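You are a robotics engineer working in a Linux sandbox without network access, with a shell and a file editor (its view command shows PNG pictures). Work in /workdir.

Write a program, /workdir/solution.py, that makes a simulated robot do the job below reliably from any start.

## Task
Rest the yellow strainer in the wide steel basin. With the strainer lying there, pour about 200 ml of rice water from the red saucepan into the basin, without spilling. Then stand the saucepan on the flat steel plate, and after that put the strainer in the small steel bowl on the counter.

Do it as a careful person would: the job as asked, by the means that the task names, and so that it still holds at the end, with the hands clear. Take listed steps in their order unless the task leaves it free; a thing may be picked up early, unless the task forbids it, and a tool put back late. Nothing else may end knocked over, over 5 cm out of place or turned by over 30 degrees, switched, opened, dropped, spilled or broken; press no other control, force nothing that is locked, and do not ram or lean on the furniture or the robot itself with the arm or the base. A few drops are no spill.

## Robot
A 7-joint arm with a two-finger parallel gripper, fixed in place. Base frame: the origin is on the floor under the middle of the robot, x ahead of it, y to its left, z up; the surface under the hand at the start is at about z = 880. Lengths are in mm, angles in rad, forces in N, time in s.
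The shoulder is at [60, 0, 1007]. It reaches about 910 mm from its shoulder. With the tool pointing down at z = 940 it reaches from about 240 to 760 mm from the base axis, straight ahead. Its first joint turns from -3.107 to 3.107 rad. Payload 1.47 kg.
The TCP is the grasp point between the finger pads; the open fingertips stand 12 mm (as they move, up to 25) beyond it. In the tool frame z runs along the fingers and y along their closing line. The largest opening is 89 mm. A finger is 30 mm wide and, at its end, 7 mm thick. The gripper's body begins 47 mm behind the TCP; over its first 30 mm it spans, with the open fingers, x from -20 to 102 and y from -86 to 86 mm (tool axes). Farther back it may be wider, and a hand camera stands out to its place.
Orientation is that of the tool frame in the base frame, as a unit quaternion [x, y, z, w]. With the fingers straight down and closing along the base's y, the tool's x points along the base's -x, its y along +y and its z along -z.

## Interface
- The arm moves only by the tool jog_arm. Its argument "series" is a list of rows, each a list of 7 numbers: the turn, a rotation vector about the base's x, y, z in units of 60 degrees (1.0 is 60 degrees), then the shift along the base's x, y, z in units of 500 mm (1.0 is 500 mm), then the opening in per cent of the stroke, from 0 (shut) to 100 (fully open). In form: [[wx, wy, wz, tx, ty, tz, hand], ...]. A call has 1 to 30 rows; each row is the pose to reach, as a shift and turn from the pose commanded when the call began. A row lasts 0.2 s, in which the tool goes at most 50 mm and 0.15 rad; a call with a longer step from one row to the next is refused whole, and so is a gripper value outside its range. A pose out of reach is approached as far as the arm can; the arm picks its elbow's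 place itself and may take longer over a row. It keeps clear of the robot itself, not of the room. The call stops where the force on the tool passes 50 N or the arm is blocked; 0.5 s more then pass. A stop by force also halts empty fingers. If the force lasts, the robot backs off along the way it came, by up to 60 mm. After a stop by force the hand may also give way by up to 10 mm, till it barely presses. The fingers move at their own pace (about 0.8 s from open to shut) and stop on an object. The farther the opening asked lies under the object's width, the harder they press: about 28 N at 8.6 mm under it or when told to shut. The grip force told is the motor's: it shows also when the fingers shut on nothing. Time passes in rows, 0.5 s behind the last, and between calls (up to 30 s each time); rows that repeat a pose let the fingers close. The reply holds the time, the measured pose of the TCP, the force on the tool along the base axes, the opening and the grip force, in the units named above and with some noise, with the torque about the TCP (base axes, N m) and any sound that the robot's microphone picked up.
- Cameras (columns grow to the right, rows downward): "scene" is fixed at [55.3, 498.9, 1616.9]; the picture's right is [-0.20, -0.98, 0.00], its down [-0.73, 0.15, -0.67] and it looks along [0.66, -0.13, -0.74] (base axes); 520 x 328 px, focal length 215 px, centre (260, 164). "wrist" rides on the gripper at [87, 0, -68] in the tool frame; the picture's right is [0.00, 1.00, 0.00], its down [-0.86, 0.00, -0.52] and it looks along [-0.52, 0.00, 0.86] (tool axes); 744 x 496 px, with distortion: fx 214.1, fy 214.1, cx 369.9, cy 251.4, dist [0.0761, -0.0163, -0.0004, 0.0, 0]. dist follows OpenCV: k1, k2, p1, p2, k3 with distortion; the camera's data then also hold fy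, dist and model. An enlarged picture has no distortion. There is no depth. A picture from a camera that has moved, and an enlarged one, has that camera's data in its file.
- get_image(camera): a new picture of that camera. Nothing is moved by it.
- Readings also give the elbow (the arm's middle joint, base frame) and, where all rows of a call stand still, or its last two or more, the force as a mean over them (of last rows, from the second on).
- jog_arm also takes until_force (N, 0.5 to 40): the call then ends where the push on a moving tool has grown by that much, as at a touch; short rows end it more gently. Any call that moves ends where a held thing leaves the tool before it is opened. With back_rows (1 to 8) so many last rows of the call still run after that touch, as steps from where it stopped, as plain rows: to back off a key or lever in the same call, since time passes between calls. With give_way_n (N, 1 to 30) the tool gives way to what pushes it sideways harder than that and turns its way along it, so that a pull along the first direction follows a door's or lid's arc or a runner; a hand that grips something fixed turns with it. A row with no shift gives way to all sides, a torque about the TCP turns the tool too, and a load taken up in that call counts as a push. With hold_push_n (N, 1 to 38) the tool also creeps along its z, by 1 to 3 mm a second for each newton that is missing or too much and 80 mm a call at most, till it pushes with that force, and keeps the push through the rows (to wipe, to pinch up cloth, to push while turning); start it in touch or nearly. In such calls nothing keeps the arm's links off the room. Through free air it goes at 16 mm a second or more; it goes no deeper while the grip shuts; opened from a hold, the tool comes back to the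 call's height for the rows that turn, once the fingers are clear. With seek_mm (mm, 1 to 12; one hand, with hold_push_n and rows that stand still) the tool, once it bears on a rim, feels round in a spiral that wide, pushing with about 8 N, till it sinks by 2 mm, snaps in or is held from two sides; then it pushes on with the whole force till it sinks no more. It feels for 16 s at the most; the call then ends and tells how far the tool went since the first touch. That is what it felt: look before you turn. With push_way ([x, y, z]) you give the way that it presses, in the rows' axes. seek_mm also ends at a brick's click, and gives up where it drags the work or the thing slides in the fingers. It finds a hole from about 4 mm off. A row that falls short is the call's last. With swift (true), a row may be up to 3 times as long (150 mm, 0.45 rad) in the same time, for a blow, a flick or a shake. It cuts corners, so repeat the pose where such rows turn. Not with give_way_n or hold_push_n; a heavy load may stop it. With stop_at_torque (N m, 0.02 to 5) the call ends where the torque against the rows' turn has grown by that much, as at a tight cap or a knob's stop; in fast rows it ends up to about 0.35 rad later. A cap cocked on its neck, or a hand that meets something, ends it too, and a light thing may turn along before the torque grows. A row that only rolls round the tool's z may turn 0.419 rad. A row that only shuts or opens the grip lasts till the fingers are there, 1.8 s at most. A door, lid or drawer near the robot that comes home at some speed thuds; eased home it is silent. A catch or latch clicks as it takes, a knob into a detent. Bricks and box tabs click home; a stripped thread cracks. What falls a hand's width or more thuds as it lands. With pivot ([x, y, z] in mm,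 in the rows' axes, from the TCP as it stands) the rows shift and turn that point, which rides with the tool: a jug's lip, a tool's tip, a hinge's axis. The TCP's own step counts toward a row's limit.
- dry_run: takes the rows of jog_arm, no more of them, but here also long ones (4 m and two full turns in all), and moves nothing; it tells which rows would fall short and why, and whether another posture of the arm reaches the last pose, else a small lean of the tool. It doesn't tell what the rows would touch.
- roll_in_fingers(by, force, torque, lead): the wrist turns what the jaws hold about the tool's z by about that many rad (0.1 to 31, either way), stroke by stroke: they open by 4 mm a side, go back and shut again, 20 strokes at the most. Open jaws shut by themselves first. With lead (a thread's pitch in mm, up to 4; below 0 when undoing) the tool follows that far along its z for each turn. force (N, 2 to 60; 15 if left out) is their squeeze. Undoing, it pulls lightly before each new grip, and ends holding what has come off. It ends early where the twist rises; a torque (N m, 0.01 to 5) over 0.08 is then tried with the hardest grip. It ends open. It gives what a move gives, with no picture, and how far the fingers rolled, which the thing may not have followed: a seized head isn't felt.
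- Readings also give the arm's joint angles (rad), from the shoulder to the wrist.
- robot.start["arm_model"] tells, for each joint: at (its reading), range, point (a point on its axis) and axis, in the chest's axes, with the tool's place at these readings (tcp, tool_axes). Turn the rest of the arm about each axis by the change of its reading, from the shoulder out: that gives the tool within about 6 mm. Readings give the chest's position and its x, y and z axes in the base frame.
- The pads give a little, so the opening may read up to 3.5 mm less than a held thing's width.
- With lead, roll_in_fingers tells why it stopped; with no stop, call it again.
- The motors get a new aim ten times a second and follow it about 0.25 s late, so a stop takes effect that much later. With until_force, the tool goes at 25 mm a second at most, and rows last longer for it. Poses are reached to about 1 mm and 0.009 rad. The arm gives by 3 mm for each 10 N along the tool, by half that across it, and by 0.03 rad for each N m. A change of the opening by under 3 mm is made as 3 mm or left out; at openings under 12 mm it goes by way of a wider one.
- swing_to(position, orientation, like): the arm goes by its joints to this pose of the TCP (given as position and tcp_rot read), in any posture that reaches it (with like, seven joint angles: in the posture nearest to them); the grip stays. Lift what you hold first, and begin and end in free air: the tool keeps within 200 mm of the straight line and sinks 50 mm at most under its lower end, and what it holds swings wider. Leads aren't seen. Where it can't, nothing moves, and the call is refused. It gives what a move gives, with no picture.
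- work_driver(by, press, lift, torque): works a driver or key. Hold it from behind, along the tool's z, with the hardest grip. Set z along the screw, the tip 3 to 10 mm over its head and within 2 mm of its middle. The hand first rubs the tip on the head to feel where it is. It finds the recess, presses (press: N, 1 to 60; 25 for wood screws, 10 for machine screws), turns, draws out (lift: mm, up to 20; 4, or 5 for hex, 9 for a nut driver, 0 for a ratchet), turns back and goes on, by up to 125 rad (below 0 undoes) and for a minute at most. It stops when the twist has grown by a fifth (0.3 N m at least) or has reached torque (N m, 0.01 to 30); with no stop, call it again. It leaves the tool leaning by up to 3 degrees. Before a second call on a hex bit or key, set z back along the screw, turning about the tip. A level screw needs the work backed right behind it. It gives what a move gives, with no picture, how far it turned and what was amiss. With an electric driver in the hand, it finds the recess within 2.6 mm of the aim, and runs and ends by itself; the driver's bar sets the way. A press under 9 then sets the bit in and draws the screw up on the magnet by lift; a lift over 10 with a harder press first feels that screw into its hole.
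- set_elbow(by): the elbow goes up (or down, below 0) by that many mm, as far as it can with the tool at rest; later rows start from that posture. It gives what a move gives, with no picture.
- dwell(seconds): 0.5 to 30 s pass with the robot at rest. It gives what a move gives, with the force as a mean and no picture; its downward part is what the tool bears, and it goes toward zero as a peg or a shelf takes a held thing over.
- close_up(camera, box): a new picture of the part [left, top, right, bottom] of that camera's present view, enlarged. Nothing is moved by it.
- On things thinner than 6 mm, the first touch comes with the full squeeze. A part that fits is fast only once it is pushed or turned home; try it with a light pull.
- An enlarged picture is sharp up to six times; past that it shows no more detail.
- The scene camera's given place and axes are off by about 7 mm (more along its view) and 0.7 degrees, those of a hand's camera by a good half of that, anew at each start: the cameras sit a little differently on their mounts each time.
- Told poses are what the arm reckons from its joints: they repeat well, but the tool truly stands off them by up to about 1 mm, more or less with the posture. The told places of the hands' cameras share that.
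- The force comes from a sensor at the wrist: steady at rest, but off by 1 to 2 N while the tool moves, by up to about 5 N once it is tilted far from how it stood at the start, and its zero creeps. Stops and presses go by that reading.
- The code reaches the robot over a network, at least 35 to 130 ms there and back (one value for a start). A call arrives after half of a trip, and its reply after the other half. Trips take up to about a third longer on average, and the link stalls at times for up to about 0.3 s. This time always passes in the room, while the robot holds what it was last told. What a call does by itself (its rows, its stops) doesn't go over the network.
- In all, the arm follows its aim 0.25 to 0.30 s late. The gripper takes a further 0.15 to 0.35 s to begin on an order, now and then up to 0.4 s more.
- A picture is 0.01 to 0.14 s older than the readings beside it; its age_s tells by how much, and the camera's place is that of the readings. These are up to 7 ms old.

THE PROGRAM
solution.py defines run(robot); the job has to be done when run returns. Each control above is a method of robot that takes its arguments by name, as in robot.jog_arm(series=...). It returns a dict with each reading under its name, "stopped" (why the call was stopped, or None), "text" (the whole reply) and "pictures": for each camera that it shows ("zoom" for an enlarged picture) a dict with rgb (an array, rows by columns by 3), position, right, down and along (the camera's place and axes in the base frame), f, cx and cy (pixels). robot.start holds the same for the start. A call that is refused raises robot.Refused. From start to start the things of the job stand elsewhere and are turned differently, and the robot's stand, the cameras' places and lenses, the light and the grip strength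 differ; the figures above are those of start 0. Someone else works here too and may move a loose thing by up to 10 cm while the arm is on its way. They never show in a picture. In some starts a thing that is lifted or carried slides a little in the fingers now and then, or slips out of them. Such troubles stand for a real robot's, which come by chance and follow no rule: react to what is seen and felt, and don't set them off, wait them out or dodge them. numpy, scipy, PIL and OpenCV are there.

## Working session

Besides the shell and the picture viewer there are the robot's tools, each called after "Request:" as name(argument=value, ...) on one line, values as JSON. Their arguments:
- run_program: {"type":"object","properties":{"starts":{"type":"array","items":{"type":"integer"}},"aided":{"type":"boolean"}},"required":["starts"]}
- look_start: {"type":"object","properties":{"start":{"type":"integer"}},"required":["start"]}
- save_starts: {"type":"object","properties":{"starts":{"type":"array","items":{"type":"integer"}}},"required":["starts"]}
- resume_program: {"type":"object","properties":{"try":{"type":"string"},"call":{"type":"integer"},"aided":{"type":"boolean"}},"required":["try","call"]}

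Start 0 reads:
clock: 0.0
position: [319.9, -15.8, 1205.5]
tcp_rot: [0.001, 1.0, 0.0, 0.0]
ft_force: [0.0, 0.0, 0.0]
moment: [0.0, 0.0, 0.0]
grip_width: 88.9
grasp_force: 0.2
joint angles: [1.433, -0.963, -0.557, 1.81, -0.543, 2.143, -2.363]
elbow: [57.9, -217.0, 1211.0]
chest position: [-0.0, 0.1, 1007.1]
chest axes: [[1.0, -0.0002, 0.0], [0.0002, 1.0, 0.0], [0.0, 0.0, 1.0]]
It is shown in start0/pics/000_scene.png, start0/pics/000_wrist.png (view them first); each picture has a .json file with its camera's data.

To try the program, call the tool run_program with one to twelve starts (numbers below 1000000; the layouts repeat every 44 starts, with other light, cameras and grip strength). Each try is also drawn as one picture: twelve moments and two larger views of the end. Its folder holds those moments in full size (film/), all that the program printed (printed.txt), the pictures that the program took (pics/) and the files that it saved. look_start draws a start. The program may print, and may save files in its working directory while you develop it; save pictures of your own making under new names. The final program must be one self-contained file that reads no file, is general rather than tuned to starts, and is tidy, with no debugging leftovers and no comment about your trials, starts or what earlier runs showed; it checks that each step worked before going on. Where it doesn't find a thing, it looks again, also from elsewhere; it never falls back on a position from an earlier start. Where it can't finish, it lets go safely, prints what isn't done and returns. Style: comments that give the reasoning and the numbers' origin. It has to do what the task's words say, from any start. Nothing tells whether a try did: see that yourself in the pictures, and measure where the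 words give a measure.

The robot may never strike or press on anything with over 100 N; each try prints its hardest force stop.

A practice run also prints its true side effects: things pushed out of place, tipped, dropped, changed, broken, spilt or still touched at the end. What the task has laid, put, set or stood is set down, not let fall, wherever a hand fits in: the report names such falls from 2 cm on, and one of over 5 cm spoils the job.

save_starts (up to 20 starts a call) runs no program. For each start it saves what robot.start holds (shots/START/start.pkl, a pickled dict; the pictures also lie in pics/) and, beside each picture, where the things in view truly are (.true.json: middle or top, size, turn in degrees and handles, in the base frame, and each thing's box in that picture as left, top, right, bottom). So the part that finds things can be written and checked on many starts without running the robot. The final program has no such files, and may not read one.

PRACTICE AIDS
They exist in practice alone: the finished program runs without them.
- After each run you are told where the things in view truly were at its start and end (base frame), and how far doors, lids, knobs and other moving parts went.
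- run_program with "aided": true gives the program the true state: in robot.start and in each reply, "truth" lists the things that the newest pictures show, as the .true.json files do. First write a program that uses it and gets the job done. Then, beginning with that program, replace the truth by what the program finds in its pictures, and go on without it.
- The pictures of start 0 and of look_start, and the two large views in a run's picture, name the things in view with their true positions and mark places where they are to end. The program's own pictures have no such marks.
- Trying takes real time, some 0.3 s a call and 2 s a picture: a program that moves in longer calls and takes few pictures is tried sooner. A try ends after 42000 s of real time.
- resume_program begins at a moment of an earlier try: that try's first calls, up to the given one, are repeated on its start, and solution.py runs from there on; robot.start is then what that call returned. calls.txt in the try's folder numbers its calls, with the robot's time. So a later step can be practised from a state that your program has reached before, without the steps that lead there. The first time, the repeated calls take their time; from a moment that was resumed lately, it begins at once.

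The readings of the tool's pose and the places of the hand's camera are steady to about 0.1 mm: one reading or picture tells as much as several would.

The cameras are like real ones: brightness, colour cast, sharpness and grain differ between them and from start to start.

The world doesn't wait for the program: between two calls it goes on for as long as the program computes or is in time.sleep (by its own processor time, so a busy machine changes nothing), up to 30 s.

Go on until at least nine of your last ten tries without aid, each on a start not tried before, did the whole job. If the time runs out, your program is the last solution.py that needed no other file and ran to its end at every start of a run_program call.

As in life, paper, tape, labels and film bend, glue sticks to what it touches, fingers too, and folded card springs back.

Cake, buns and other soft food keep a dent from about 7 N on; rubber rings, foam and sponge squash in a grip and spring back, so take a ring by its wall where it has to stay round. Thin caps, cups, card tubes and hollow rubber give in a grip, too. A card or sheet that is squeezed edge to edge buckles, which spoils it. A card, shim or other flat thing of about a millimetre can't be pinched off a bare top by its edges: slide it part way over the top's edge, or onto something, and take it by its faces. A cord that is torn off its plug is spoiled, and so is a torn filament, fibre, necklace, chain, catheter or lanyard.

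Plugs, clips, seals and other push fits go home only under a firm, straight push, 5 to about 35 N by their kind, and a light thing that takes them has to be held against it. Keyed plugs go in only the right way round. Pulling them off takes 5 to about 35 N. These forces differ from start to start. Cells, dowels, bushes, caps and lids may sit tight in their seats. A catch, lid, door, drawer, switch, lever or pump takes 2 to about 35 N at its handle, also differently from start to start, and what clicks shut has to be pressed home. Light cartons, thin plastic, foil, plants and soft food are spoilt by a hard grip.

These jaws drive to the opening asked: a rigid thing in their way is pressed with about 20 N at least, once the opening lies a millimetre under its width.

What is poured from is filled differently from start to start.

```bash
cd /workdir; ls -laR . | head -50; cat start0/pics/*.json; nproc; free -g; python3 -c "import cv2, scipy, numpy; print(cv2.__version__, scipy.__version__, numpy.__version__)"
```

```text
.:
total 16
drwxr-xr-x  4 agent agent 4096 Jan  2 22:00 .
drwxr-xr-x 22 root  root  4096 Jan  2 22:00 ..
drwxr-xr-x  2 agent agent 4096 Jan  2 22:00 pics
drwxr-xr-x  3 agent agent 4096 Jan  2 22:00 start0

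./pics:
total 8
drwxr-xr-x 2 agent agent 4096 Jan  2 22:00 .
drwxr-xr-x 4 agent agent 4096 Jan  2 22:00 ..

./start0:
total 12
drwxr-xr-x 3 agent agent 4096 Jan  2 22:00 .
drwxr-xr-x 4 agent agent 4096 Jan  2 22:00 ..
drwxr-xr-x 2 agent agent 4096 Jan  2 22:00 pics

./start0/pics:
total 800
drwxr-xr-x 2 agent agent   4096 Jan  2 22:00 .
drwxr-xr-x 3 agent agent   4096 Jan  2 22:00 ..
-rw-r--r-- 1 agent agent    195 Jan  1  1970 000_scene.json
-rw-r--r-- 1 agent agent 307902 Jan  1  1970 000_scene.png
-rw-r--r-- 1 agent agent    270 Jan  1  1970 000_wrist.json
-rw-r--r-- 1 agent agent 491193 Jan  1  1970 000_wrist.png
{"position": [55.3, 498.9, 1616.9], "right": [-0.1963, -0.9806, 0.0], "down": [-0.7271, 0.1455, -0.671], "along": [0.6579, -0.1317, -0.7415], "f": 215.0, "cx": 260.0, "cy": 164.0, "age_s": 0.095}{"position": [233.2, -15.3, 1273.8], "right": [0.0016, 1.0, -0.001], "down": [0.8554, -0.0008, 0.5181], "along": [0.5181, -0.0017, -0.8554], "f": 214.1, "cx": 369.9, "cy": 251.4, "fy": 214.1, "dist": [0.0761, -0.0163, -0.0004, 0.0, 0], "model": "radial", "age_s": 0.027}2
               total        used        free      shared  buff/cache   available
Mem:               3           0           3           0           0           3
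Swap:              0           0           0
4.12.0 1.16.1 2.3.5
```

View /workdir/start0/pics/000_scene.png

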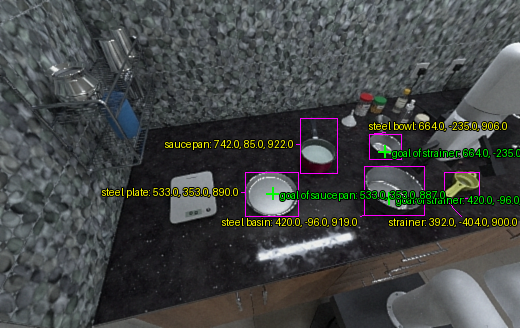

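View /workdir/start0/pics/000_wrist.png

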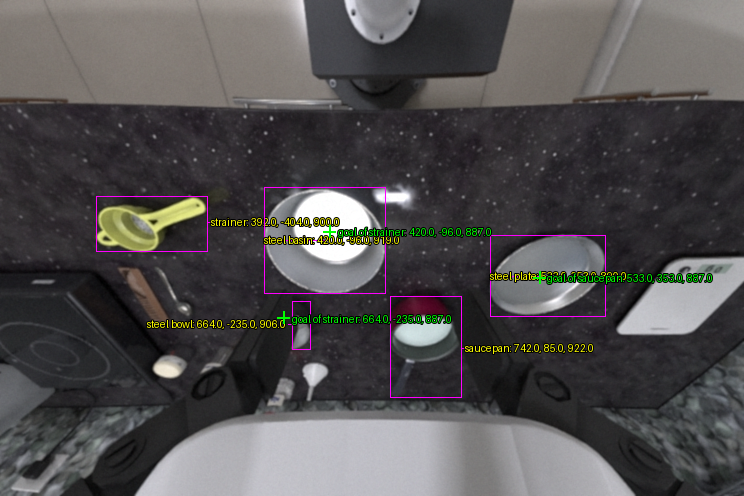

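Request:
save_starts(starts=[0,1,2,3,4,5,6,7,8,9,10,11,12,13,14,15,16,17,18,19])

```text
shots/0: start.pkl, pics/000_scene.true.json, pics/000_wrist.true.json
shots/1: start.pkl, pics/000_scene.true.json, pics/000_wrist.true.json
shots/2: start.pkl, pics/000_scene.true.json, pics/000_wrist.true.json
shots/3: start.pkl, pics/000_scene.true.json, pics/000_wrist.true.json
shots/4: start.pkl, pics/000_scene.true.json, pics/000_wrist.true.json
shots/5: start.pkl, pics/000_scene.true.json, pics/000_wrist.true.json
shots/6: start.pkl, pics/000_scene.true.json, pics/000_wrist.true.json
shots/7: start.pkl, pics/000_scene.true.json, pics/000_wrist.true.json
shots/8: start.pkl, pics/000_scene.true.json, pics/000_wrist.true.json
shots/9: start.pkl, pics/000_scene.true.json, pics/000_wrist.true.json
shots/10: start.pkl, pics/000_scene.true.json, pics/000_wrist.true.json
shots/11: start.pkl, pics/000_scene.true.json, pics/000_wrist.true.json
shots/12: start.pkl, pics/000_scene.true.json, pics/000_wrist.true.json
shots/13: start.pkl, pics/000_scene.true.json, pics/000_wrist.true.json
shots/14: start.pkl, pics/000_scene.true.json, pics/000_wrist.true.json
shots/15: start.pkl, pics/000_scene.true.json, pics/000_wrist.true.json
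shots/16: start.pkl, pics/000_scene.true.json, pics/000_wrist.true.json
shots/17: start.pkl, pics/000_scene.true.json, pics/000_wrist.true.json
shots/18: start.pkl, pics/000_scene.true.json, pics/000_wrist.true.json
shots/19: start.pkl, pics/000_scene.true.json, pics/000_wrist.true.json
```

```bash
cd /workdir; ls -R shots/0; cat shots/0/pics/000_scene.true.json; echo; cat shots/0/pics/000_wrist.true.json; echo; python3 -c "
import pickle
d=pickle.load(open('shots/0/start.pkl','rb'))
for k,v in d.items():
    if k=='pictures':
        for c,p in v.items():
            print(c,{kk:(vv if kk!='rgb' else vv.shape) for kk,vv in p.items()})
    else: print(k,repr(v))
"
```

```text
shots/0:
pics
start.pkl

shots/0/pics:
000_scene.json
000_scene.png
000_scene.true.json
000_wrist.json
000_wrist.png
000_wrist.true.json
{"time_s": 0.0, "things": [{"name": "strainer", "centre": [392.0, -404.0, 900.0], "size": [218.0, 82.0, 40.0], "yaw": 110.0, "tilt": 0, "foot_top_z": [880.0, 920.0], "handles": [[371.0, -345.0, 918.0]], "box": [444, 172, 479, 198]}, {"name": "steel basin", "centre": [420.0, -96.0, 919.0], "size": [199.0, 199.0, 79.0], "yaw": 165.0, "tilt": 0, "foot_top_z": [880.0, 959.0], "box": [364, 166, 424, 215]}, {"name": "saucepan", "centre": [742.0, 85.0, 922.0], "size": [313.0, 161.0, 84.0], "yaw": -15.0, "tilt": 0, "foot_top_z": [880.0, 964.0], "handles": [[827.0, 62.0, 953.0]], "box": [300, 118, 337, 173]}, {"name": "steel plate", "centre": [533.0, 353.0, 890.0], "size": [208.0, 208.0, 19.0], "yaw": 82.0, "tilt": 0, "foot_top_z": [880.0, 899.0], "box": [245, 172, 298, 216]}, {"name": "steel bowl", "centre": [664.0, -235.0, 906.0], "size": [132.0, 132.0, 53.0], "yaw": -175.0, "tilt": 0, "foot_top_z": [880.0, 933.0], "box": [369, 134, 401, 159]}]}
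{"time_s": 0.0, "things": [{"name": "strainer", "centre": [392.0, -404.0, 900.0], "size": [218.0, 82.0, 40.0], "yaw": 110.0, "tilt": 0, "foot_top_z": [880.0, 920.0], "handles": [[371.0, -345.0, 918.0]], "box": [96, 196, 207, 251]}, {"name": "steel basin", "centre": [420.0, -96.0, 919.0], "size": [199.0, 199.0, 79.0], "yaw": 165.0, "tilt": 0, "foot_top_z": [880.0, 959.0], "box": [264, 187, 385, 293]}, {"name": "saucepan", "centre": [742.0, 85.0, 922.0], "size": [313.0, 161.0, 84.0], "yaw": -15.0, "tilt": 0, "foot_top_z": [880.0, 964.0], "handles": [[827.0, 62.0, 953.0]], "box": [390, 296, 461, 397]}, {"name": "steel plate", "centre": [533.0, 353.0, 890.0], "size": [208.0, 208.0, 19.0], "yaw": 82.0, "tilt": 0, "foot_top_z": [880.0, 899.0], "box": [490, 235, 605, 316]}, {"name": "steel bowl", "centre": [664.0, -235.0, 906.0], "size": [132.0, 132.0, 53.0], "yaw": -175.0, "tilt": 0, "foot_top_z": [880.0, 933.0], "box": [292, 301, 310, 349]}]}
stopped None
text 'clock: 0.0\nposition: [319.9, -15.8, 1205.5]\ntcp_rot: [0.001, 1.0, 0.0, 0.0]\nft_force: [0.0, 0.0, 0.0]\nmoment: [0.0, 0.0, 0.0]\ngrip_width: 88.9\ngrasp_force: 0.2\njoint angles: [1.433, -0.963, -0.557, 1.81, -0.543, 2.143, -2.363]\nelbow: [57.9, -217.0, 1211.0]\nchest position: [-0.0, 0.1, 1007.1]\nchest axes: [[1.0, -0.0002, 0.0], [0.0002, 1.0, 0.0], [0.0, 0.0, 1.0]]'
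clock 0.0
position [319.9, -15.8, 1205.5]
tcp_rot [0.001, 1.0, 0.0, 0.0]
ft_force [0.0, 0.0, 0.0]
moment [0.0, 0.0, 0.0]
grip_width 88.9
grasp_force 0.2
joint angles [1.433, -0.963, -0.557, 1.81, -0.543, 2.143, -2.363]
elbow [57.9, -217.0, 1211.0]
chest position [-0.0, 0.1, 1007.1]
chest axes [[1.0, -0.0002, 0.0], [0.0002, 1.0, 0.0], [0.0, 0.0, 1.0]]
scene {'position': array([  55.3,  498.9, 1616.9]), 'right': array([-0.1963, -0.9806,  0.    ]), 'down': array([-0.7271,  0.1455, -0.671 ]), 'along': array([ 0.6579, -0.1317, -0.7415]), 'f': 215.0, 'cx': 260.0, 'cy': 164.0, 'age_s': 0.095, 'rgb': (328, 520, 3)}
wrist {'position': array([ 233.2,  -15.3, 1273.8]), 'right': array([ 0.0016,  1.    , -0.001 ]), 'down': array([ 8.554e-01, -8.000e-04,  5.181e-01]), 'along': array([ 0.5181, -0.0017, -0.8554]), 'f': 214.1, 'cx': 369.9, 'cy': 251.4, 'fy': 214.1, 'dist': array([ 0.0761, -0.0163, -0.0004,  0.    ,  0.    ]), 'model': 'radial', 'age_s': 0.027, 'rgb': (496, 744, 3)}
arm_model {'at': [1.43344, -0.96307, -0.55659, 1.80973, -0.54262, 2.14361, -2.36405], 'range': [[-3.05433, 3.05433], [-2.02458, 2.05949], [-3.05433, 3.05433], [-0.05236, 3.15905], [-3.05433, 3.05433], [-1.65806, 3.10669], [-3.05433, 3.05433]], 'point': [[60.0, 0.0, 0.0], [60.0, 0.0, 0.0], [27.0, -238.3, 167.3], [58.0, -216.8, 203.9], [265.7, -68.9, 445.3], [265.7, -68.9, 445.3], [320.0, -15.7, 348.3]], 'axis': [[0.0, 0.0, 1.0], [-0.9906, 0.137, 0.0], [-0.1125, -0.8132, 0.5711], [-0.7997, 0.4152, 0.4337], [0.5996, 0.5888, 0.542], [-0.7005, 0.7137, -0.0004], [0.0003, -0.0002, -1.0]], 'slides': [False, False, False, False, False, False, False], 'tcp': [320.0, -15.7, 198.5], 'tool_axes': [[-1.0, 0.0015, -0.0003], [0.0015, 1.0, -0.0002], [0.0003, -0.0002, -1.0]]}
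```

Request:
save_starts(starts=[20,21,22,23,24,25,26,27,28,29,30,31])

```text
shots/20: start.pkl, pics/000_scene.true.json, pics/000_wrist.true.json
shots/21: start.pkl, pics/000_scene.true.json, pics/000_wrist.true.json
shots/22: start.pkl, pics/000_scene.true.json, pics/000_wrist.true.json
shots/23: start.pkl, pics/000_scene.true.json, pics/000_wrist.true.json
shots/24: start.pkl, pics/000_scene.true.json, pics/000_wrist.true.json
shots/25: start.pkl, pics/000_scene.true.json, pics/000_wrist.true.json
shots/26: start.pkl, pics/000_scene.true.json, pics/000_wrist.true.json
shots/27: start.pkl, pics/000_scene.true.json, pics/000_wrist.true.json
shots/28: start.pkl, pics/000_scene.true.json, pics/000_wrist.true.json
shots/29: start.pkl, pics/000_scene.true.json, pics/000_wrist.true.json
shots/30: start.pkl, pics/000_scene.true.json, pics/000_wrist.true.json
shots/31: start.pkl, pics/000_scene.true.json, pics/000_wrist.true.json
```

```bash
cd /workdir; python3 -c "
import json,pickle
for s in range(32):
    t={}
    for c in ['scene','wrist']:
        for th in json.load(open(f'shots/{s}/pics/000_{c}.true.json'))['things']:
            t[th['name']]=th
    d=pickle.load(open(f'shots/{s}/start.pkl','rb'))
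    print(s,d['position'],d['tcp_rot'],d['pictures']['scene']['position'],d['pictures']['scene']['f'],d['pictures']['wrist']['f'],d['chest position'])
    for n in sorted(t):
        th=t[n]
        print('    ',n,th['centre'],th['size'],th['yaw'],th['foot_top_z'],th.get('handles',''))
"
```

```text
0 [319.9, -15.8, 1205.5] [0.001, 1.0, 0.0, 0.0] [  55.3  498.9 1616.9] 215.0 214.1 [-0.0, 0.1, 1007.1]
     saucepan [742.0, 85.0, 922.0] [313.0, 161.0, 84.0] -15.0 [880.0, 964.0] [[827.0, 62.0, 953.0]]
     steel basin [420.0, -96.0, 919.0] [199.0, 199.0, 79.0] 165.0 [880.0, 959.0] 
     steel bowl [664.0, -235.0, 906.0] [132.0, 132.0, 53.0] -175.0 [880.0, 933.0] 
     steel plate [533.0, 353.0, 890.0] [208.0, 208.0, 19.0] 82.0 [880.0, 899.0] 
     strainer [392.0, -404.0, 900.0] [218.0, 82.0, 40.0] 110.0 [880.0, 920.0] [[371.0, -345.0, 918.0]]
1 [271.1, 239.0, 1198.0] [0.0, 1.0, 0.0, 0.0] [ 217.2  647.6 1615.7] 206.0 214.1 [-0.1, 0.0, 1007.0]
     saucepan [361.0, 541.0, 922.0] [313.0, 161.0, 84.0] 53.0 [880.0, 964.0] [[415.0, 611.0, 953.0]]
     steel basin [378.0, 160.0, 919.0] [199.0, 199.0, 79.0] -66.0 [880.0, 959.0] 
     steel bowl [496.0, 374.0, 906.0] [132.0, 132.0, 53.0] -27.0 [880.0, 933.0] 
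     steel plate [232.0, 761.0, 890.0] [208.0, 208.0, 19.0] -116.0 [880.0, 899.0] 
     strainer [520.0, -71.0, 900.0] [218.0, 82.0, 40.0] -47.0 [880.0, 920.0] [[562.0, -117.0, 918.0]]
2 [231.7, 377.0, 1252.6] [0.0, 1.0, -0.001, 0.0] [ 400.4  500.3 1614.8] 174.3 214.1 [0.2, 0.1, 1007.0]
     saucepan [297.0, 443.0, 922.0] [313.0, 161.0, 84.0] 41.0 [880.0, 964.0] [[364.0, 501.0, 953.0]]
     steel basin [428.0, 241.0, 919.0] [199.0, 199.0, 79.0] 22.0 [880.0, 959.0] 
     steel bowl [568.0, 420.0, 906.0] [132.0, 132.0, 53.0] -32.0 [880.0, 933.0] 
     steel plate [140.0, 701.0, 890.0] [208.0, 208.0, 19.0] -78.0 [880.0, 899.0] 
     strainer [637.0, 150.0, 900.0] [218.0, 82.0, 40.0] 29.0 [880.0, 920.0] [[691.0, 180.0, 918.0]]
3 [250.9, -199.6, 1287.3] [0.0, 1.0, 0.0, 0.0] [  50.2  645.4 1616.2] 174.3 214.1 [0.0, -0.1, 1007.1]
     saucepan [431.0, 60.0, 922.0] [313.0, 161.0, 84.0] -164.0 [880.0, 964.0] [[346.0, 35.0, 953.0]]
     steel basin [567.0, -248.0, 919.0] [199.0, 199.0, 79.0] 68.0 [880.0, 959.0] 
     steel bowl [809.0, -10.0, 906.0] [132.0, 132.0, 53.0] -167.0 [880.0, 933.0] 
     steel plate [375.0, 452.0, 890.0] [208.0, 208.0, 19.0] -156.0 [880.0, 899.0] 
     strainer [391.0, -540.0, 900.0] [218.0, 82.0, 40.0] -100.0 [880.0, 920.0] [[381.0, -602.0, 918.0]]
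4 [96.6, 367.6, 1262.9] [0.001, 1.0, 0.0, 0.0] [ 399.9  648.2 1615. ] 186.1 214.1 [-0.0, -0.1, 1007.1]
     saucepan [346.0, 533.0, 922.0] [313.0, 161.0, 84.0] 43.0 [880.0, 964.0] [[410.0, 593.0, 953.0]]
     steel basin [470.0, 180.0, 919.0] [199.0, 199.0, 79.0] 73.0 [880.0, 959.0] 
     steel bowl [688.0, 346.0, 906.0] [132.0, 132.0, 53.0] -28.0 [880.0, 933.0] 
     steel plate [303.0, 810.0, 890.0] [208.0, 208.0, 19.0] 128.0 [880.0, 899.0] 
     strainer [677.0, -33.0, 900.0] [218.0, 82.0, 40.0] 157.0 [880.0, 920.0] [[620.0, -9.0, 918.0]]
5 [368.1, -132.8, 1224.1] [0.0, 1.0, 0.0, 0.0] [  52.6 -644.7 1457.4] 209.8 214.1 [0.1, 0.1, 1007.0]
     saucepan [444.0, 120.0, 922.0] [313.0, 161.0, 84.0] 180.0 [880.0, 964.0] [[355.0, 120.0, 953.0]]
     steel basin [744.0, -499.0, 921.0] [199.0, 199.0, 79.0] 105.0 [879.0, 964.0] 
     steel bowl [577.0, -64.0, 906.0] [132.0, 132.0, 53.0] -170.0 [880.0, 933.0] 
     steel plate [443.0, 353.0, 890.0] [208.0, 208.0, 19.0] -158.0 [880.0, 899.0] 
     strainer [302.0, -339.0, 900.0] [218.0, 82.0, 40.0] 146.0 [880.0, 920.0] [[250.0, -305.0, 918.0]]
6 [355.7, -163.8, 1258.0] [0.0, 1.0, 0.0, 0.001] [  50.1  644.1 1457.3] 195.3 214.1 [-0.1, -0.1, 1007.1]
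     saucepan [508.0, 54.0, 922.0] [313.0, 161.0, 84.0] 176.0 [880.0, 964.0] [[419.0, 60.0, 953.0]]
     steel basin [480.0, -191.0, 919.0] [199.0, 199.0, 79.0] 157.0 [880.0, 959.0] 
     steel bowl [842.0, 37.0, 906.0] [132.0, 132.0, 53.0] 114.0 [880.0, 933.0] 
     steel plate [376.0, 403.0, 890.0] [208.0, 208.0, 19.0] -172.0 [880.0, 899.0] 
     strainer [330.0, -619.0, 900.0] [218.0, 82.0, 40.0] -88.0 [880.0, 920.0] [[332.0, -681.0, 918.0]]
7 [378.7, -155.4, 1246.4] [0.0, 1.0, 0.0, 0.0] [ 220.5  643.9 1457.6] 214.7 214.1 [-0.0, 0.1, 1007.1]
     saucepan [719.0, 286.0, 922.0] [313.0, 161.0, 84.0] 99.0 [880.0, 964.0] [[704.0, 374.0, 953.0]]
     steel basin [341.0, -154.0, 919.0] [199.0, 199.0, 79.0] -31.0 [880.0, 959.0] 
     steel bowl [749.0, 4.0, 906.0] [132.0, 132.0, 53.0] 109.0 [880.0, 933.0] 
     steel plate [399.0, 298.0, 890.0] [208.0, 208.0, 19.0] 58.0 [880.0, 899.0] 
     strainer [303.0, -497.0, 900.0] [218.0, 82.0, 40.0] -37.0 [880.0, 920.0] [[352.0, -535.0, 918.0]]
8 [368.7, 20.1, 1226.6] [0.0, 1.0, 0.0, 0.001] [ 221.4  498.5 1615.1] 174.3 214.1 [-0.0, 0.1, 1007.2]
     saucepan [299.0, 399.0, 922.0] [313.0, 161.0, 84.0] -135.0 [880.0, 964.0] [[237.0, 336.0, 953.0]]
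     steel basin [526.0, 26.0, 919.0] [199.0, 199.0, 79.0] -111.0 [880.0, 959.0] 
     steel bowl [538.0, 551.0, 906.0] [132.0, 132.0, 53.0] -105.0 [880.0, 933.0] 
     steel plate [216.0, 733.0, 890.0] [208.0, 208.0, 19.0] 134.0 [880.0, 899.0] 
     strainer [726.0, -173.0, 900.0] [218.0, 82.0, 40.0] -60.0 [880.0, 920.0] [[756.0, -227.0, 918.0]]
9 [275.0, 164.5, 1298.4] [0.0, 1.0, 0.0, 0.0] [ 397.8  497.1 1615.6] 191.4 214.1 [0.0, 0.0, 1007.1]
     saucepan [300.0, 399.0, 922.0] [313.0, 161.0, 84.0] -135.0 [880.0, 964.0] [[237.0, 336.0, 953.0]]
     steel basin [433.0, 192.0, 919.0] [199.0, 199.0, 79.0] 158.0 [880.0, 959.0] 
     steel bowl [593.0, 519.0, 906.0] [132.0, 132.0, 53.0] -28.0 [880.0, 933.0] 
     steel plate [36.0, 527.0, 890.0] [208.0, 208.0, 19.0] 62.0 [880.0, 899.0] 
     strainer [579.0, 57.0, 900.0] [218.0, 82.0, 40.0] 48.0 [880.0, 920.0] [[620.0, 104.0, 918.0]]
10 [324.7, -175.5, 1202.9] [0.0, 1.0, 0.001, 0.001] [ 398.  -497.3 1455.5] 174.3 214.1 [-0.0, -0.1, 1007.1]
     saucepan [354.0, 326.0, 922.0] [313.0, 161.0, 84.0] 104.0 [880.0, 964.0] [[332.0, 412.0, 953.0]]
     steel basin [321.0, -145.0, 919.0] [199.0, 199.0, 79.0] -162.0 [880.0, 959.0] 
     steel bowl [645.0, -270.0, 906.0] [132.0, 132.0, 53.0] -140.0 [880.0, 933.0] 
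     steel plate [647.0, 382.0, 890.0] [208.0, 208.0, 19.0] -166.0 [880.0, 899.0] 
     strainer [303.0, -484.0, 900.0] [218.0, 82.0, 40.0] 102.0 [880.0, 920.0] [[290.0, -423.0, 918.0]]
11 [312.0, -73.4, 1242.8] [0.0, 1.0, 0.0, 0.0] [ 397.6 -645.3 1616.7] 251.9 214.1 [0.1, -0.1, 1006.9]
     saucepan [726.0, 322.0, 922.0] [313.0, 161.0, 84.0] 80.0 [880.0, 964.0] [[742.0, 409.0, 953.0]]
     steel basin [358.0, -106.0, 919.0] [199.0, 199.0, 79.0] 107.0 [880.0, 959.0] 
     steel bowl [756.0, -49.0, 906.0] [132.0, 132.0, 53.0] 40.0 [880.0, 933.0] 
     steel plate [482.0, 385.0, 890.0] [208.0, 208.0, 19.0] 103.0 [880.0, 899.0] 
     strainer [420.0, -296.0, 900.0] [218.0, 82.0, 40.0] 172.0 [880.0, 920.0] [[359.0, -287.0, 918.0]]
12 [93.2, 306.7, 1253.1] [-0.001, 1.0, 0.0, 0.0] [  50.8  646.9 1615.5] 247.0 214.1 [0.0, -0.0, 1007.0]
     saucepan [256.0, 295.0, 922.0] [313.0, 161.0, 84.0] 148.0 [880.0, 964.0] [[181.0, 341.0, 953.0]]
     steel basin [619.0, 287.0, 919.0] [199.0, 199.0, 79.0] 140.0 [880.0, 959.0] 
     steel bowl [599.0, 557.0, 906.0] [132.0, 132.0, 53.0] 30.0 [880.0, 933.0] 
     steel plate [162.0, 726.0, 890.0] [208.0, 208.0, 19.0] 86.0 [880.0, 899.0] 
     strainer [553.0, 2.0, 900.0] [218.0, 82.0, 40.0] 118.0 [880.0, 920.0] [[524.0, 57.0, 918.0]]
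13 [300.7, 110.5, 1239.3] [0.0, 1.0, -0.001, 0.0] [ 398.   645.9 1616.2] 234.6 214.1 [-0.1, -0.1, 1007.0]
     saucepan [426.0, 608.0, 922.0] [313.0, 161.0, 84.0] 50.0 [880.0, 964.0] [[483.0, 676.0, 953.0]]
     steel basin [353.0, 243.0, 919.0] [199.0, 199.0, 79.0] -136.0 [880.0, 959.0] 
     steel bowl [685.0, 292.0, 906.0] [132.0, 132.0, 53.0] 91.0 [880.0, 933.0] 
     steel plate [87.0, 621.0, 890.0] [208.0, 208.0, 19.0] -162.0 [880.0, 899.0] 
     strainer [592.0, 33.0, 900.0] [218.0, 82.0, 40.0] 122.0 [880.0, 920.0] [[559.0, 86.0, 918.0]]
14 [319.5, 7.1, 1193.2] [-0.002, 1.0, -0.001, -0.002] [ 220.9 -644.3 1457.2] 230.1 214.1 [-0.0, 0.0, 1007.0]
     saucepan [403.0, 132.0, 922.0] [313.0, 161.0, 84.0] -174.0 [880.0, 964.0] [[315.0, 124.0, 953.0]]
     steel basin [442.0, -145.0, 919.0] [199.0, 199.0, 79.0] -94.0 [880.0, 959.0] 
     steel bowl [762.0, 34.0, 906.0] [132.0, 132.0, 53.0] 25.0 [880.0, 933.0] 
     steel plate [622.0, 390.0, 890.0] [208.0, 208.0, 19.0] -152.0 [880.0, 899.0] 
     strainer [302.0, -409.0, 900.0] [218.0, 82.0, 40.0] 99.0 [880.0, 920.0] [[292.0, -347.0, 918.0]]
15 [77.9, 310.8, 1267.2] [-0.001, 1.0, 0.001, 0.0] [ 218.1  496.7 1607.4] 233.7 214.1 [-0.0, 0.1, 1006.9]
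     saucepan [482.0, 553.0, 922.0] [313.0, 161.0, 84.0] 148.0 [880.0, 964.0] [[406.0, 600.0, 953.0]]
     steel basin [315.0, 319.0, 919.0] [199.0, 199.0, 79.0] 117.0 [880.0, 959.0] 
     steel bowl [673.0, 311.0, 906.0] [132.0, 132.0, 53.0] -151.0 [880.0, 933.0] 
     steel plate [201.0, 725.0, 890.0] [208.0, 208.0, 19.0] 121.0 [880.0, 899.0] 
     strainer [564.0, 84.0, 900.0] [218.0, 82.0, 40.0] -129.0 [880.0, 920.0] [[525.0, 36.0, 918.0]]
16 [33.0, 354.9, 1240.3] [0.0, 1.0, 0.0, 0.0] [ 398.4  497.8 1615.3] 212.7 214.1 [-0.1, 0.1, 1006.9]
     saucepan [158.0, 404.0, 922.0] [313.0, 161.0, 84.0] -142.0 [880.0, 964.0] [[88.0, 349.0, 953.0]]
     steel basin [383.0, 267.0, 919.0] [199.0, 199.0, 79.0] -171.0 [880.0, 959.0] 
     steel bowl [475.0, 543.0, 906.0] [132.0, 132.0, 53.0] -129.0 [880.0, 933.0] 
     steel plate [34.0, 639.0, 890.0] [208.0, 208.0, 19.0] 157.0 [880.0, 899.0] 
     strainer [636.0, 182.0, 900.0] [218.0, 82.0, 40.0] -128.0 [880.0, 920.0] [[598.0, 133.0, 918.0]]
17 [317.6, 40.9, 1235.2] [0.0, 1.0, 0.0, 0.0] [  53.4  496.8 1616.2] 239.1 214.1 [0.0, 0.2, 1006.8]
     saucepan [517.0, 50.0, 922.0] [313.0, 161.0, 84.0] 10.0 [880.0, 964.0] [[604.0, 66.0, 953.0]]
     steel basin [387.0, -223.0, 919.0] [199.0, 199.0, 79.0] 4.0 [880.0, 959.0] 
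     steel bowl [837.0, -49.0, 906.0] [132.0, 132.0, 53.0] 138.0 [880.0, 933.0] 
     steel plate [352.0, 385.0, 890.0] [208.0, 208.0, 19.0] -1.0 [880.0, 899.0] 
     strainer [291.0, -550.0, 900.0] [218.0, 82.0, 40.0] -68.0 [880.0, 920.0] [[315.0, -607.0, 918.0]]
18 [303.1, 102.7, 1221.7] [0.001, 1.0, 0.001, 0.0] [ 399.6 -494.7 1456.8] 186.5 214.1 [-0.0, 0.1, 1007.0]
     saucepan [747.0, 153.0, 922.0] [313.0, 161.0, 84.0] 20.0 [880.0, 964.0] [[830.0, 184.0, 953.0]]
     steel basin [338.0, -144.0, 919.0] [199.0, 199.0, 79.0] 106.0 [880.0, 959.0] 
     steel bowl [746.0, -105.0, 906.0] [132.0, 132.0, 53.0] 41.0 [880.0, 933.0] 
     steel plate [376.0, 380.0, 890.0] [208.0, 208.0, 19.0] -168.0 [880.0, 899.0] 
     strainer [500.0, -370.0, 900.0] [218.0, 82.0, 40.0] -177.0 [880.0, 920.0] [[438.0, -373.0, 918.0]]
19 [372.2, 264.0, 1221.8] [0.0, 1.0, 0.001, 0.0] [ 401.7 -496.  1616.1] 181.3 214.1 [0.0, -0.1, 1007.0]
     saucepan [601.0, 139.0, 922.0] [313.0, 161.0, 84.0] 17.0 [880.0, 964.0] [[686.0, 165.0, 953.0]]
     steel basin [361.0, -144.0, 919.0] [199.0, 199.0, 79.0] 174.0 [880.0, 959.0] 
     steel bowl [636.0, -210.0, 906.0] [132.0, 132.0, 53.0] -23.0 [880.0, 933.0] 
     steel plate [523.0, 445.0, 890.0] [208.0, 208.0, 19.0] 50.0 [880.0, 899.0] 
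     strainer [384.0, -449.0, 900.0] [218.0, 82.0, 40.0] -133.0 [880.0, 920.0] [[341.0, -494.0, 918.0]]
20 [157.2, 410.8, 1191.2] [-0.001, 1.0, 0.0, 0.0] [ 400.1  498.5 1614.9] 226.0 214.1 [-0.0, -0.0, 1006.9]
     saucepan [338.0, 531.0, 922.0] [313.0, 161.0, 84.0] 37.0 [880.0, 964.0] [[409.0, 584.0, 953.0]]
     steel basin [310.0, 182.0, 919.0] [199.0, 199.0, 79.0] -51.0 [880.0, 959.0] 
     steel bowl [489.0, 316.0, 906.0] [132.0, 132.0, 53.0] -172.0 [880.0, 933.0] 
     steel plate [189.0, 776.0, 890.0] [208.0, 208.0, 19.0] -170.0 [880.0, 899.0] 
     strainer [577.0, -14.0, 900.0] [218.0, 82.0, 40.0] 108.0 [880.0, 920.0] [[558.0, 45.0, 918.0]]
21 [374.0, 115.5, 1228.1] [-0.001, 1.0, 0.0, -0.001] [  55.4  646.  1618.3] 224.1 214.1 [0.2, 0.0, 1007.0]
     saucepan [444.0, 170.0, 922.0] [313.0, 161.0, 84.0] 180.0 [880.0, 964.0] [[355.0, 170.0, 953.0]]
     steel basin [415.0, -96.0, 919.0] [199.0, 199.0, 79.0] -176.0 [880.0, 959.0] 
     steel bowl [738.0, -75.0, 906.0] [132.0, 132.0, 53.0] 154.0 [880.0, 933.0] 
     steel plate [676.0, 390.0, 890.0] [208.0, 208.0, 19.0] -92.0 [880.0, 899.0] 
     strainer [360.0, -417.0, 900.0] [218.0, 82.0, 40.0] 50.0 [880.0, 920.0] [[400.0, -370.0, 918.0]]
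22 [375.9, 109.6, 1210.7] [-0.001, 1.0, 0.0, 0.0] [ 398.4  496.5 1615.8] 189.6 214.1 [0.3, 0.0, 1007.2]
     saucepan [299.0, 469.0, 922.0] [313.0, 161.0, 84.0] -135.0 [880.0, 964.0] [[237.0, 407.0, 953.0]]
     steel basin [481.0, 266.0, 919.0] [199.0, 199.0, 79.0] 119.0 [880.0, 959.0] 
     steel bowl [666.0, 508.0, 906.0] [132.0, 132.0, 53.0] -75.0 [880.0, 933.0] 
     steel plate [106.0, 697.0, 890.0] [208.0, 208.0, 19.0] -51.0 [880.0, 899.0] 
     strainer [635.0, 36.0, 900.0] [218.0, 82.0, 40.0] 16.0 [880.0, 920.0] [[695.0, 54.0, 918.0]]
23 [382.9, -22.3, 1234.7] [-0.001, 1.0, 0.0, -0.001] [  53.6  648.1 1615.9] 174.3 214.1 [-0.0, -0.0, 1006.8]
     saucepan [408.0, 637.0, 922.0] [313.0, 161.0, 84.0] -17.0 [880.0, 964.0] [[493.0, 610.0, 953.0]]
     steel basin [350.0, 204.0, 919.0] [199.0, 199.0, 79.0] 74.0 [880.0, 959.0] 
     steel bowl [609.0, 372.0, 906.0] [132.0, 132.0, 53.0] -179.0 [880.0, 933.0] 
     steel plate [6.0, 613.0, 890.0] [208.0, 208.0, 19.0] -129.0 [880.0, 899.0] 
     strainer [674.0, -182.0, 900.0] [218.0, 82.0, 40.0] -57.0 [880.0, 920.0] [[708.0, -235.0, 918.0]]
24 [348.4, 192.3, 1230.9] [0.001, 1.0, 0.0, 0.001] [ 395.9 -497.5 1616.4] 174.3 214.1 [0.1, -0.0, 1006.9]
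     saucepan [748.0, 144.0, 922.0] [313.0, 161.0, 84.0] -6.0 [880.0, 964.0] [[836.0, 134.0, 953.0]]
     steel basin [373.0, -119.0, 919.0] [199.0, 199.0, 79.0] 30.0 [880.0, 959.0] 
     steel bowl [579.0, -100.0, 906.0] [132.0, 132.0, 53.0] 168.0 [880.0, 933.0] 
     steel plate [681.0, 409.0, 890.0] [208.0, 208.0, 19.0] -9.0 [880.0, 899.0] 
     strainer [301.0, -571.0, 900.0] [218.0, 82.0, 40.0] -112.0 [880.0, 920.0] [[278.0, -629.0, 918.0]]
25 [29.3, 319.0, 1248.4] [0.0, 1.0, 0.0, 0.0] [ 218.4  499.1 1615. ] 174.8 214.1 [0.2, 0.1, 1006.9]
     saucepan [264.0, 505.0, 922.0] [313.0, 161.0, 84.0] -135.0 [880.0, 964.0] [[201.0, 442.0, 953.0]]
     steel basin [371.0, 279.0, 919.0] [199.0, 199.0, 79.0] 153.0 [880.0, 959.0] 
     steel bowl [535.0, 615.0, 906.0] [132.0, 132.0, 53.0] 163.0 [880.0, 933.0] 
     steel plate [150.0, 726.0, 890.0] [208.0, 208.0, 19.0] -17.0 [880.0, 899.0] 
     strainer [661.0, 249.0, 900.0] [218.0, 82.0, 40.0] -159.0 [880.0, 920.0] [[603.0, 227.0, 918.0]]
26 [278.1, -159.0, 1286.3] [-0.001, 1.0, 0.0, 0.0] [  55.8 -497.6 1457.7] 234.2 214.1 [0.0, -0.0, 1007.0]
     saucepan [544.0, 70.0, 922.0] [313.0, 161.0, 84.0] 180.0 [880.0, 964.0] [[455.0, 70.0, 953.0]]
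     steel basin [504.0, -172.0, 919.0] [199.0, 199.0, 79.0] -9.0 [880.0, 959.0] 
     steel bowl [744.0, -150.0, 906.0] [132.0, 132.0, 53.0] 55.0 [880.0, 933.0] 
     steel plate [440.0, 468.0, 890.0] [208.0, 208.0, 19.0] -103.0 [880.0, 899.0] 
     strainer [380.0, -415.0, 900.0] [218.0, 82.0, 40.0] -116.0 [880.0, 920.0] [[354.0, -471.0, 918.0]]
27 [421.1, 191.7, 1255.2] [0.0, 1.0, 0.0, 0.0] [ 398.5  498.8 1615. ] 239.2 214.1 [-0.1, 0.2, 1007.1]
     saucepan [346.0, 490.0, 922.0] [313.0, 161.0, 84.0] -134.0 [880.0, 964.0] [[284.0, 427.0, 953.0]]
     steel basin [477.0, 325.0, 919.0] [199.0, 199.0, 79.0] -125.0 [880.0, 959.0] 
     steel bowl [671.0, 511.0, 906.0] [132.0, 132.0, 53.0] -123.0 [880.0, 933.0] 
     steel plate [250.0, 832.0, 890.0] [208.0, 208.0, 19.0] -157.0 [880.0, 899.0] 
     strainer [647.0, 64.0, 900.0] [218.0, 82.0, 40.0] -75.0 [880.0, 920.0] [[662.0, 4.0, 918.0]]
28 [314.0, -63.3, 1286.2] [0.0, 1.0, -0.001, 0.0] [  50.3  645.6 1616. ] 174.3 214.1 [-0.0, 0.1, 1007.1]
     saucepan [422.0, 238.0, 922.0] [313.0, 161.0, 84.0] 176.0 [880.0, 964.0] [[333.0, 244.0, 953.0]]
     steel basin [525.0, -45.0, 919.0] [199.0, 199.0, 79.0] 165.0 [880.0, 959.0] 
     steel bowl [789.0, -91.0, 906.0] [132.0, 132.0, 53.0] -110.0 [880.0, 933.0] 
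     steel plate [364.0, 472.0, 890.0] [208.0, 208.0, 19.0] 99.0 [880.0, 899.0] 
     strainer [523.0, -336.0, 900.0] [218.0, 82.0, 40.0] 145.0 [880.0, 920.0] [[472.0, -300.0, 918.0]]
29 [219.8, 324.8, 1283.3] [0.0, 1.0, -0.001, 0.0] [ 397.5  498.9 1615.2] 207.9 214.1 [0.0, 0.1, 1007.0]
     saucepan [400.0, 598.0, 922.0] [313.0, 161.0, 84.0] -38.0 [880.0, 964.0] [[470.0, 543.0, 953.0]]
     steel basin [380.0, 168.0, 919.0] [199.0, 199.0, 79.0] 55.0 [880.0, 959.0] 
     steel bowl [686.0, 291.0, 906.0] [132.0, 132.0, 53.0] 134.0 [880.0, 933.0] 
     steel plate [9.0, 528.0, 890.0] [208.0, 208.0, 19.0] -171.0 [880.0, 899.0] 
     strainer [518.0, -13.0, 900.0] [218.0, 82.0, 40.0] 62.0 [880.0, 920.0] [[547.0, 42.0, 918.0]]
30 [319.5, 27.3, 1232.6] [0.0, 1.0, 0.0, 0.0] [ 401.9  645.9 1616.2] 178.4 214.1 [0.0, 0.1, 1007.1]
     saucepan [335.0, 363.0, 922.0] [313.0, 161.0, 84.0] -135.0 [880.0, 964.0] [[272.0, 301.0, 953.0]]
     steel basin [530.0, 139.0, 919.0] [199.0, 199.0, 79.0] -63.0 [880.0, 959.0] 
     steel bowl [631.0, 573.0, 906.0] [132.0, 132.0, 53.0] 136.0 [880.0, 933.0] 
     steel plate [236.0, 586.0, 890.0] [208.0, 208.0, 19.0] 27.0 [880.0, 899.0] 
     strainer [652.0, -78.0, 900.0] [218.0, 82.0, 40.0] 43.0 [880.0, 920.0] [[697.0, -36.0, 918.0]]
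31 [240.3, 264.1, 1253.3] [-0.002, 1.0, 0.001, 0.001] [ 398.1 -493.9 1457.8] 209.8 214.1 [-0.1, -0.1, 1007.0]
     saucepan [442.0, 614.0, 922.0] [313.0, 161.0, 84.0] 51.0 [880.0, 964.0] [[497.0, 683.0, 953.0]]
     steel basin [499.0, 277.0, 919.0] [199.0, 199.0, 79.0] 58.0 [880.0, 959.0] 
     steel bowl [671.0, 516.0, 906.0] [132.0, 132.0, 53.0] -108.0 [880.0, 933.0] 
     steel plate [97.0, 526.0, 890.0] [208.0, 208.0, 19.0] -143.0 [880.0, 899.0] 
     strainer [649.0, -64.0, 900.0] [218.0, 82.0, 40.0] 118.0 [880.0, 920.0] [[620.0, -10.0, 918.0]]
```

```bash
cd /workdir; mkdir -p dev; cat > dev/mont.py <<'E'
import pickle,sys,numpy as np,cv2
def mont(starts,cam,out,cols=3,scale=1):
    ims=[]
    for s in starts:
        d=pickle.load(open(f'shots/{s}/start.pkl','rb'))
        im=d['pictures'][cam]['rgb'][:,:,::-1].copy()
        im=cv2.resize(im,None,fx=scale,fy=scale,interpolation=cv2.INTER_CUBIC)
        cv2.putText(im,str(s),(5,20),0,0.7,(0,255,255),2)
        ims.append(im)
    while len(ims)%cols: ims.append(ims[0]*0)
    cv2.imwrite(out,np.vstack([np.hstack(ims[i:i+cols]) for i in range(0,len(ims),cols)]))
mont(range(12),'scene','dev/m_scene0.png')
mont(range(6),'wrist','dev/m_wrist0.png',2)
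E
python3 dev/mont.py
```

```text
(no output)
```

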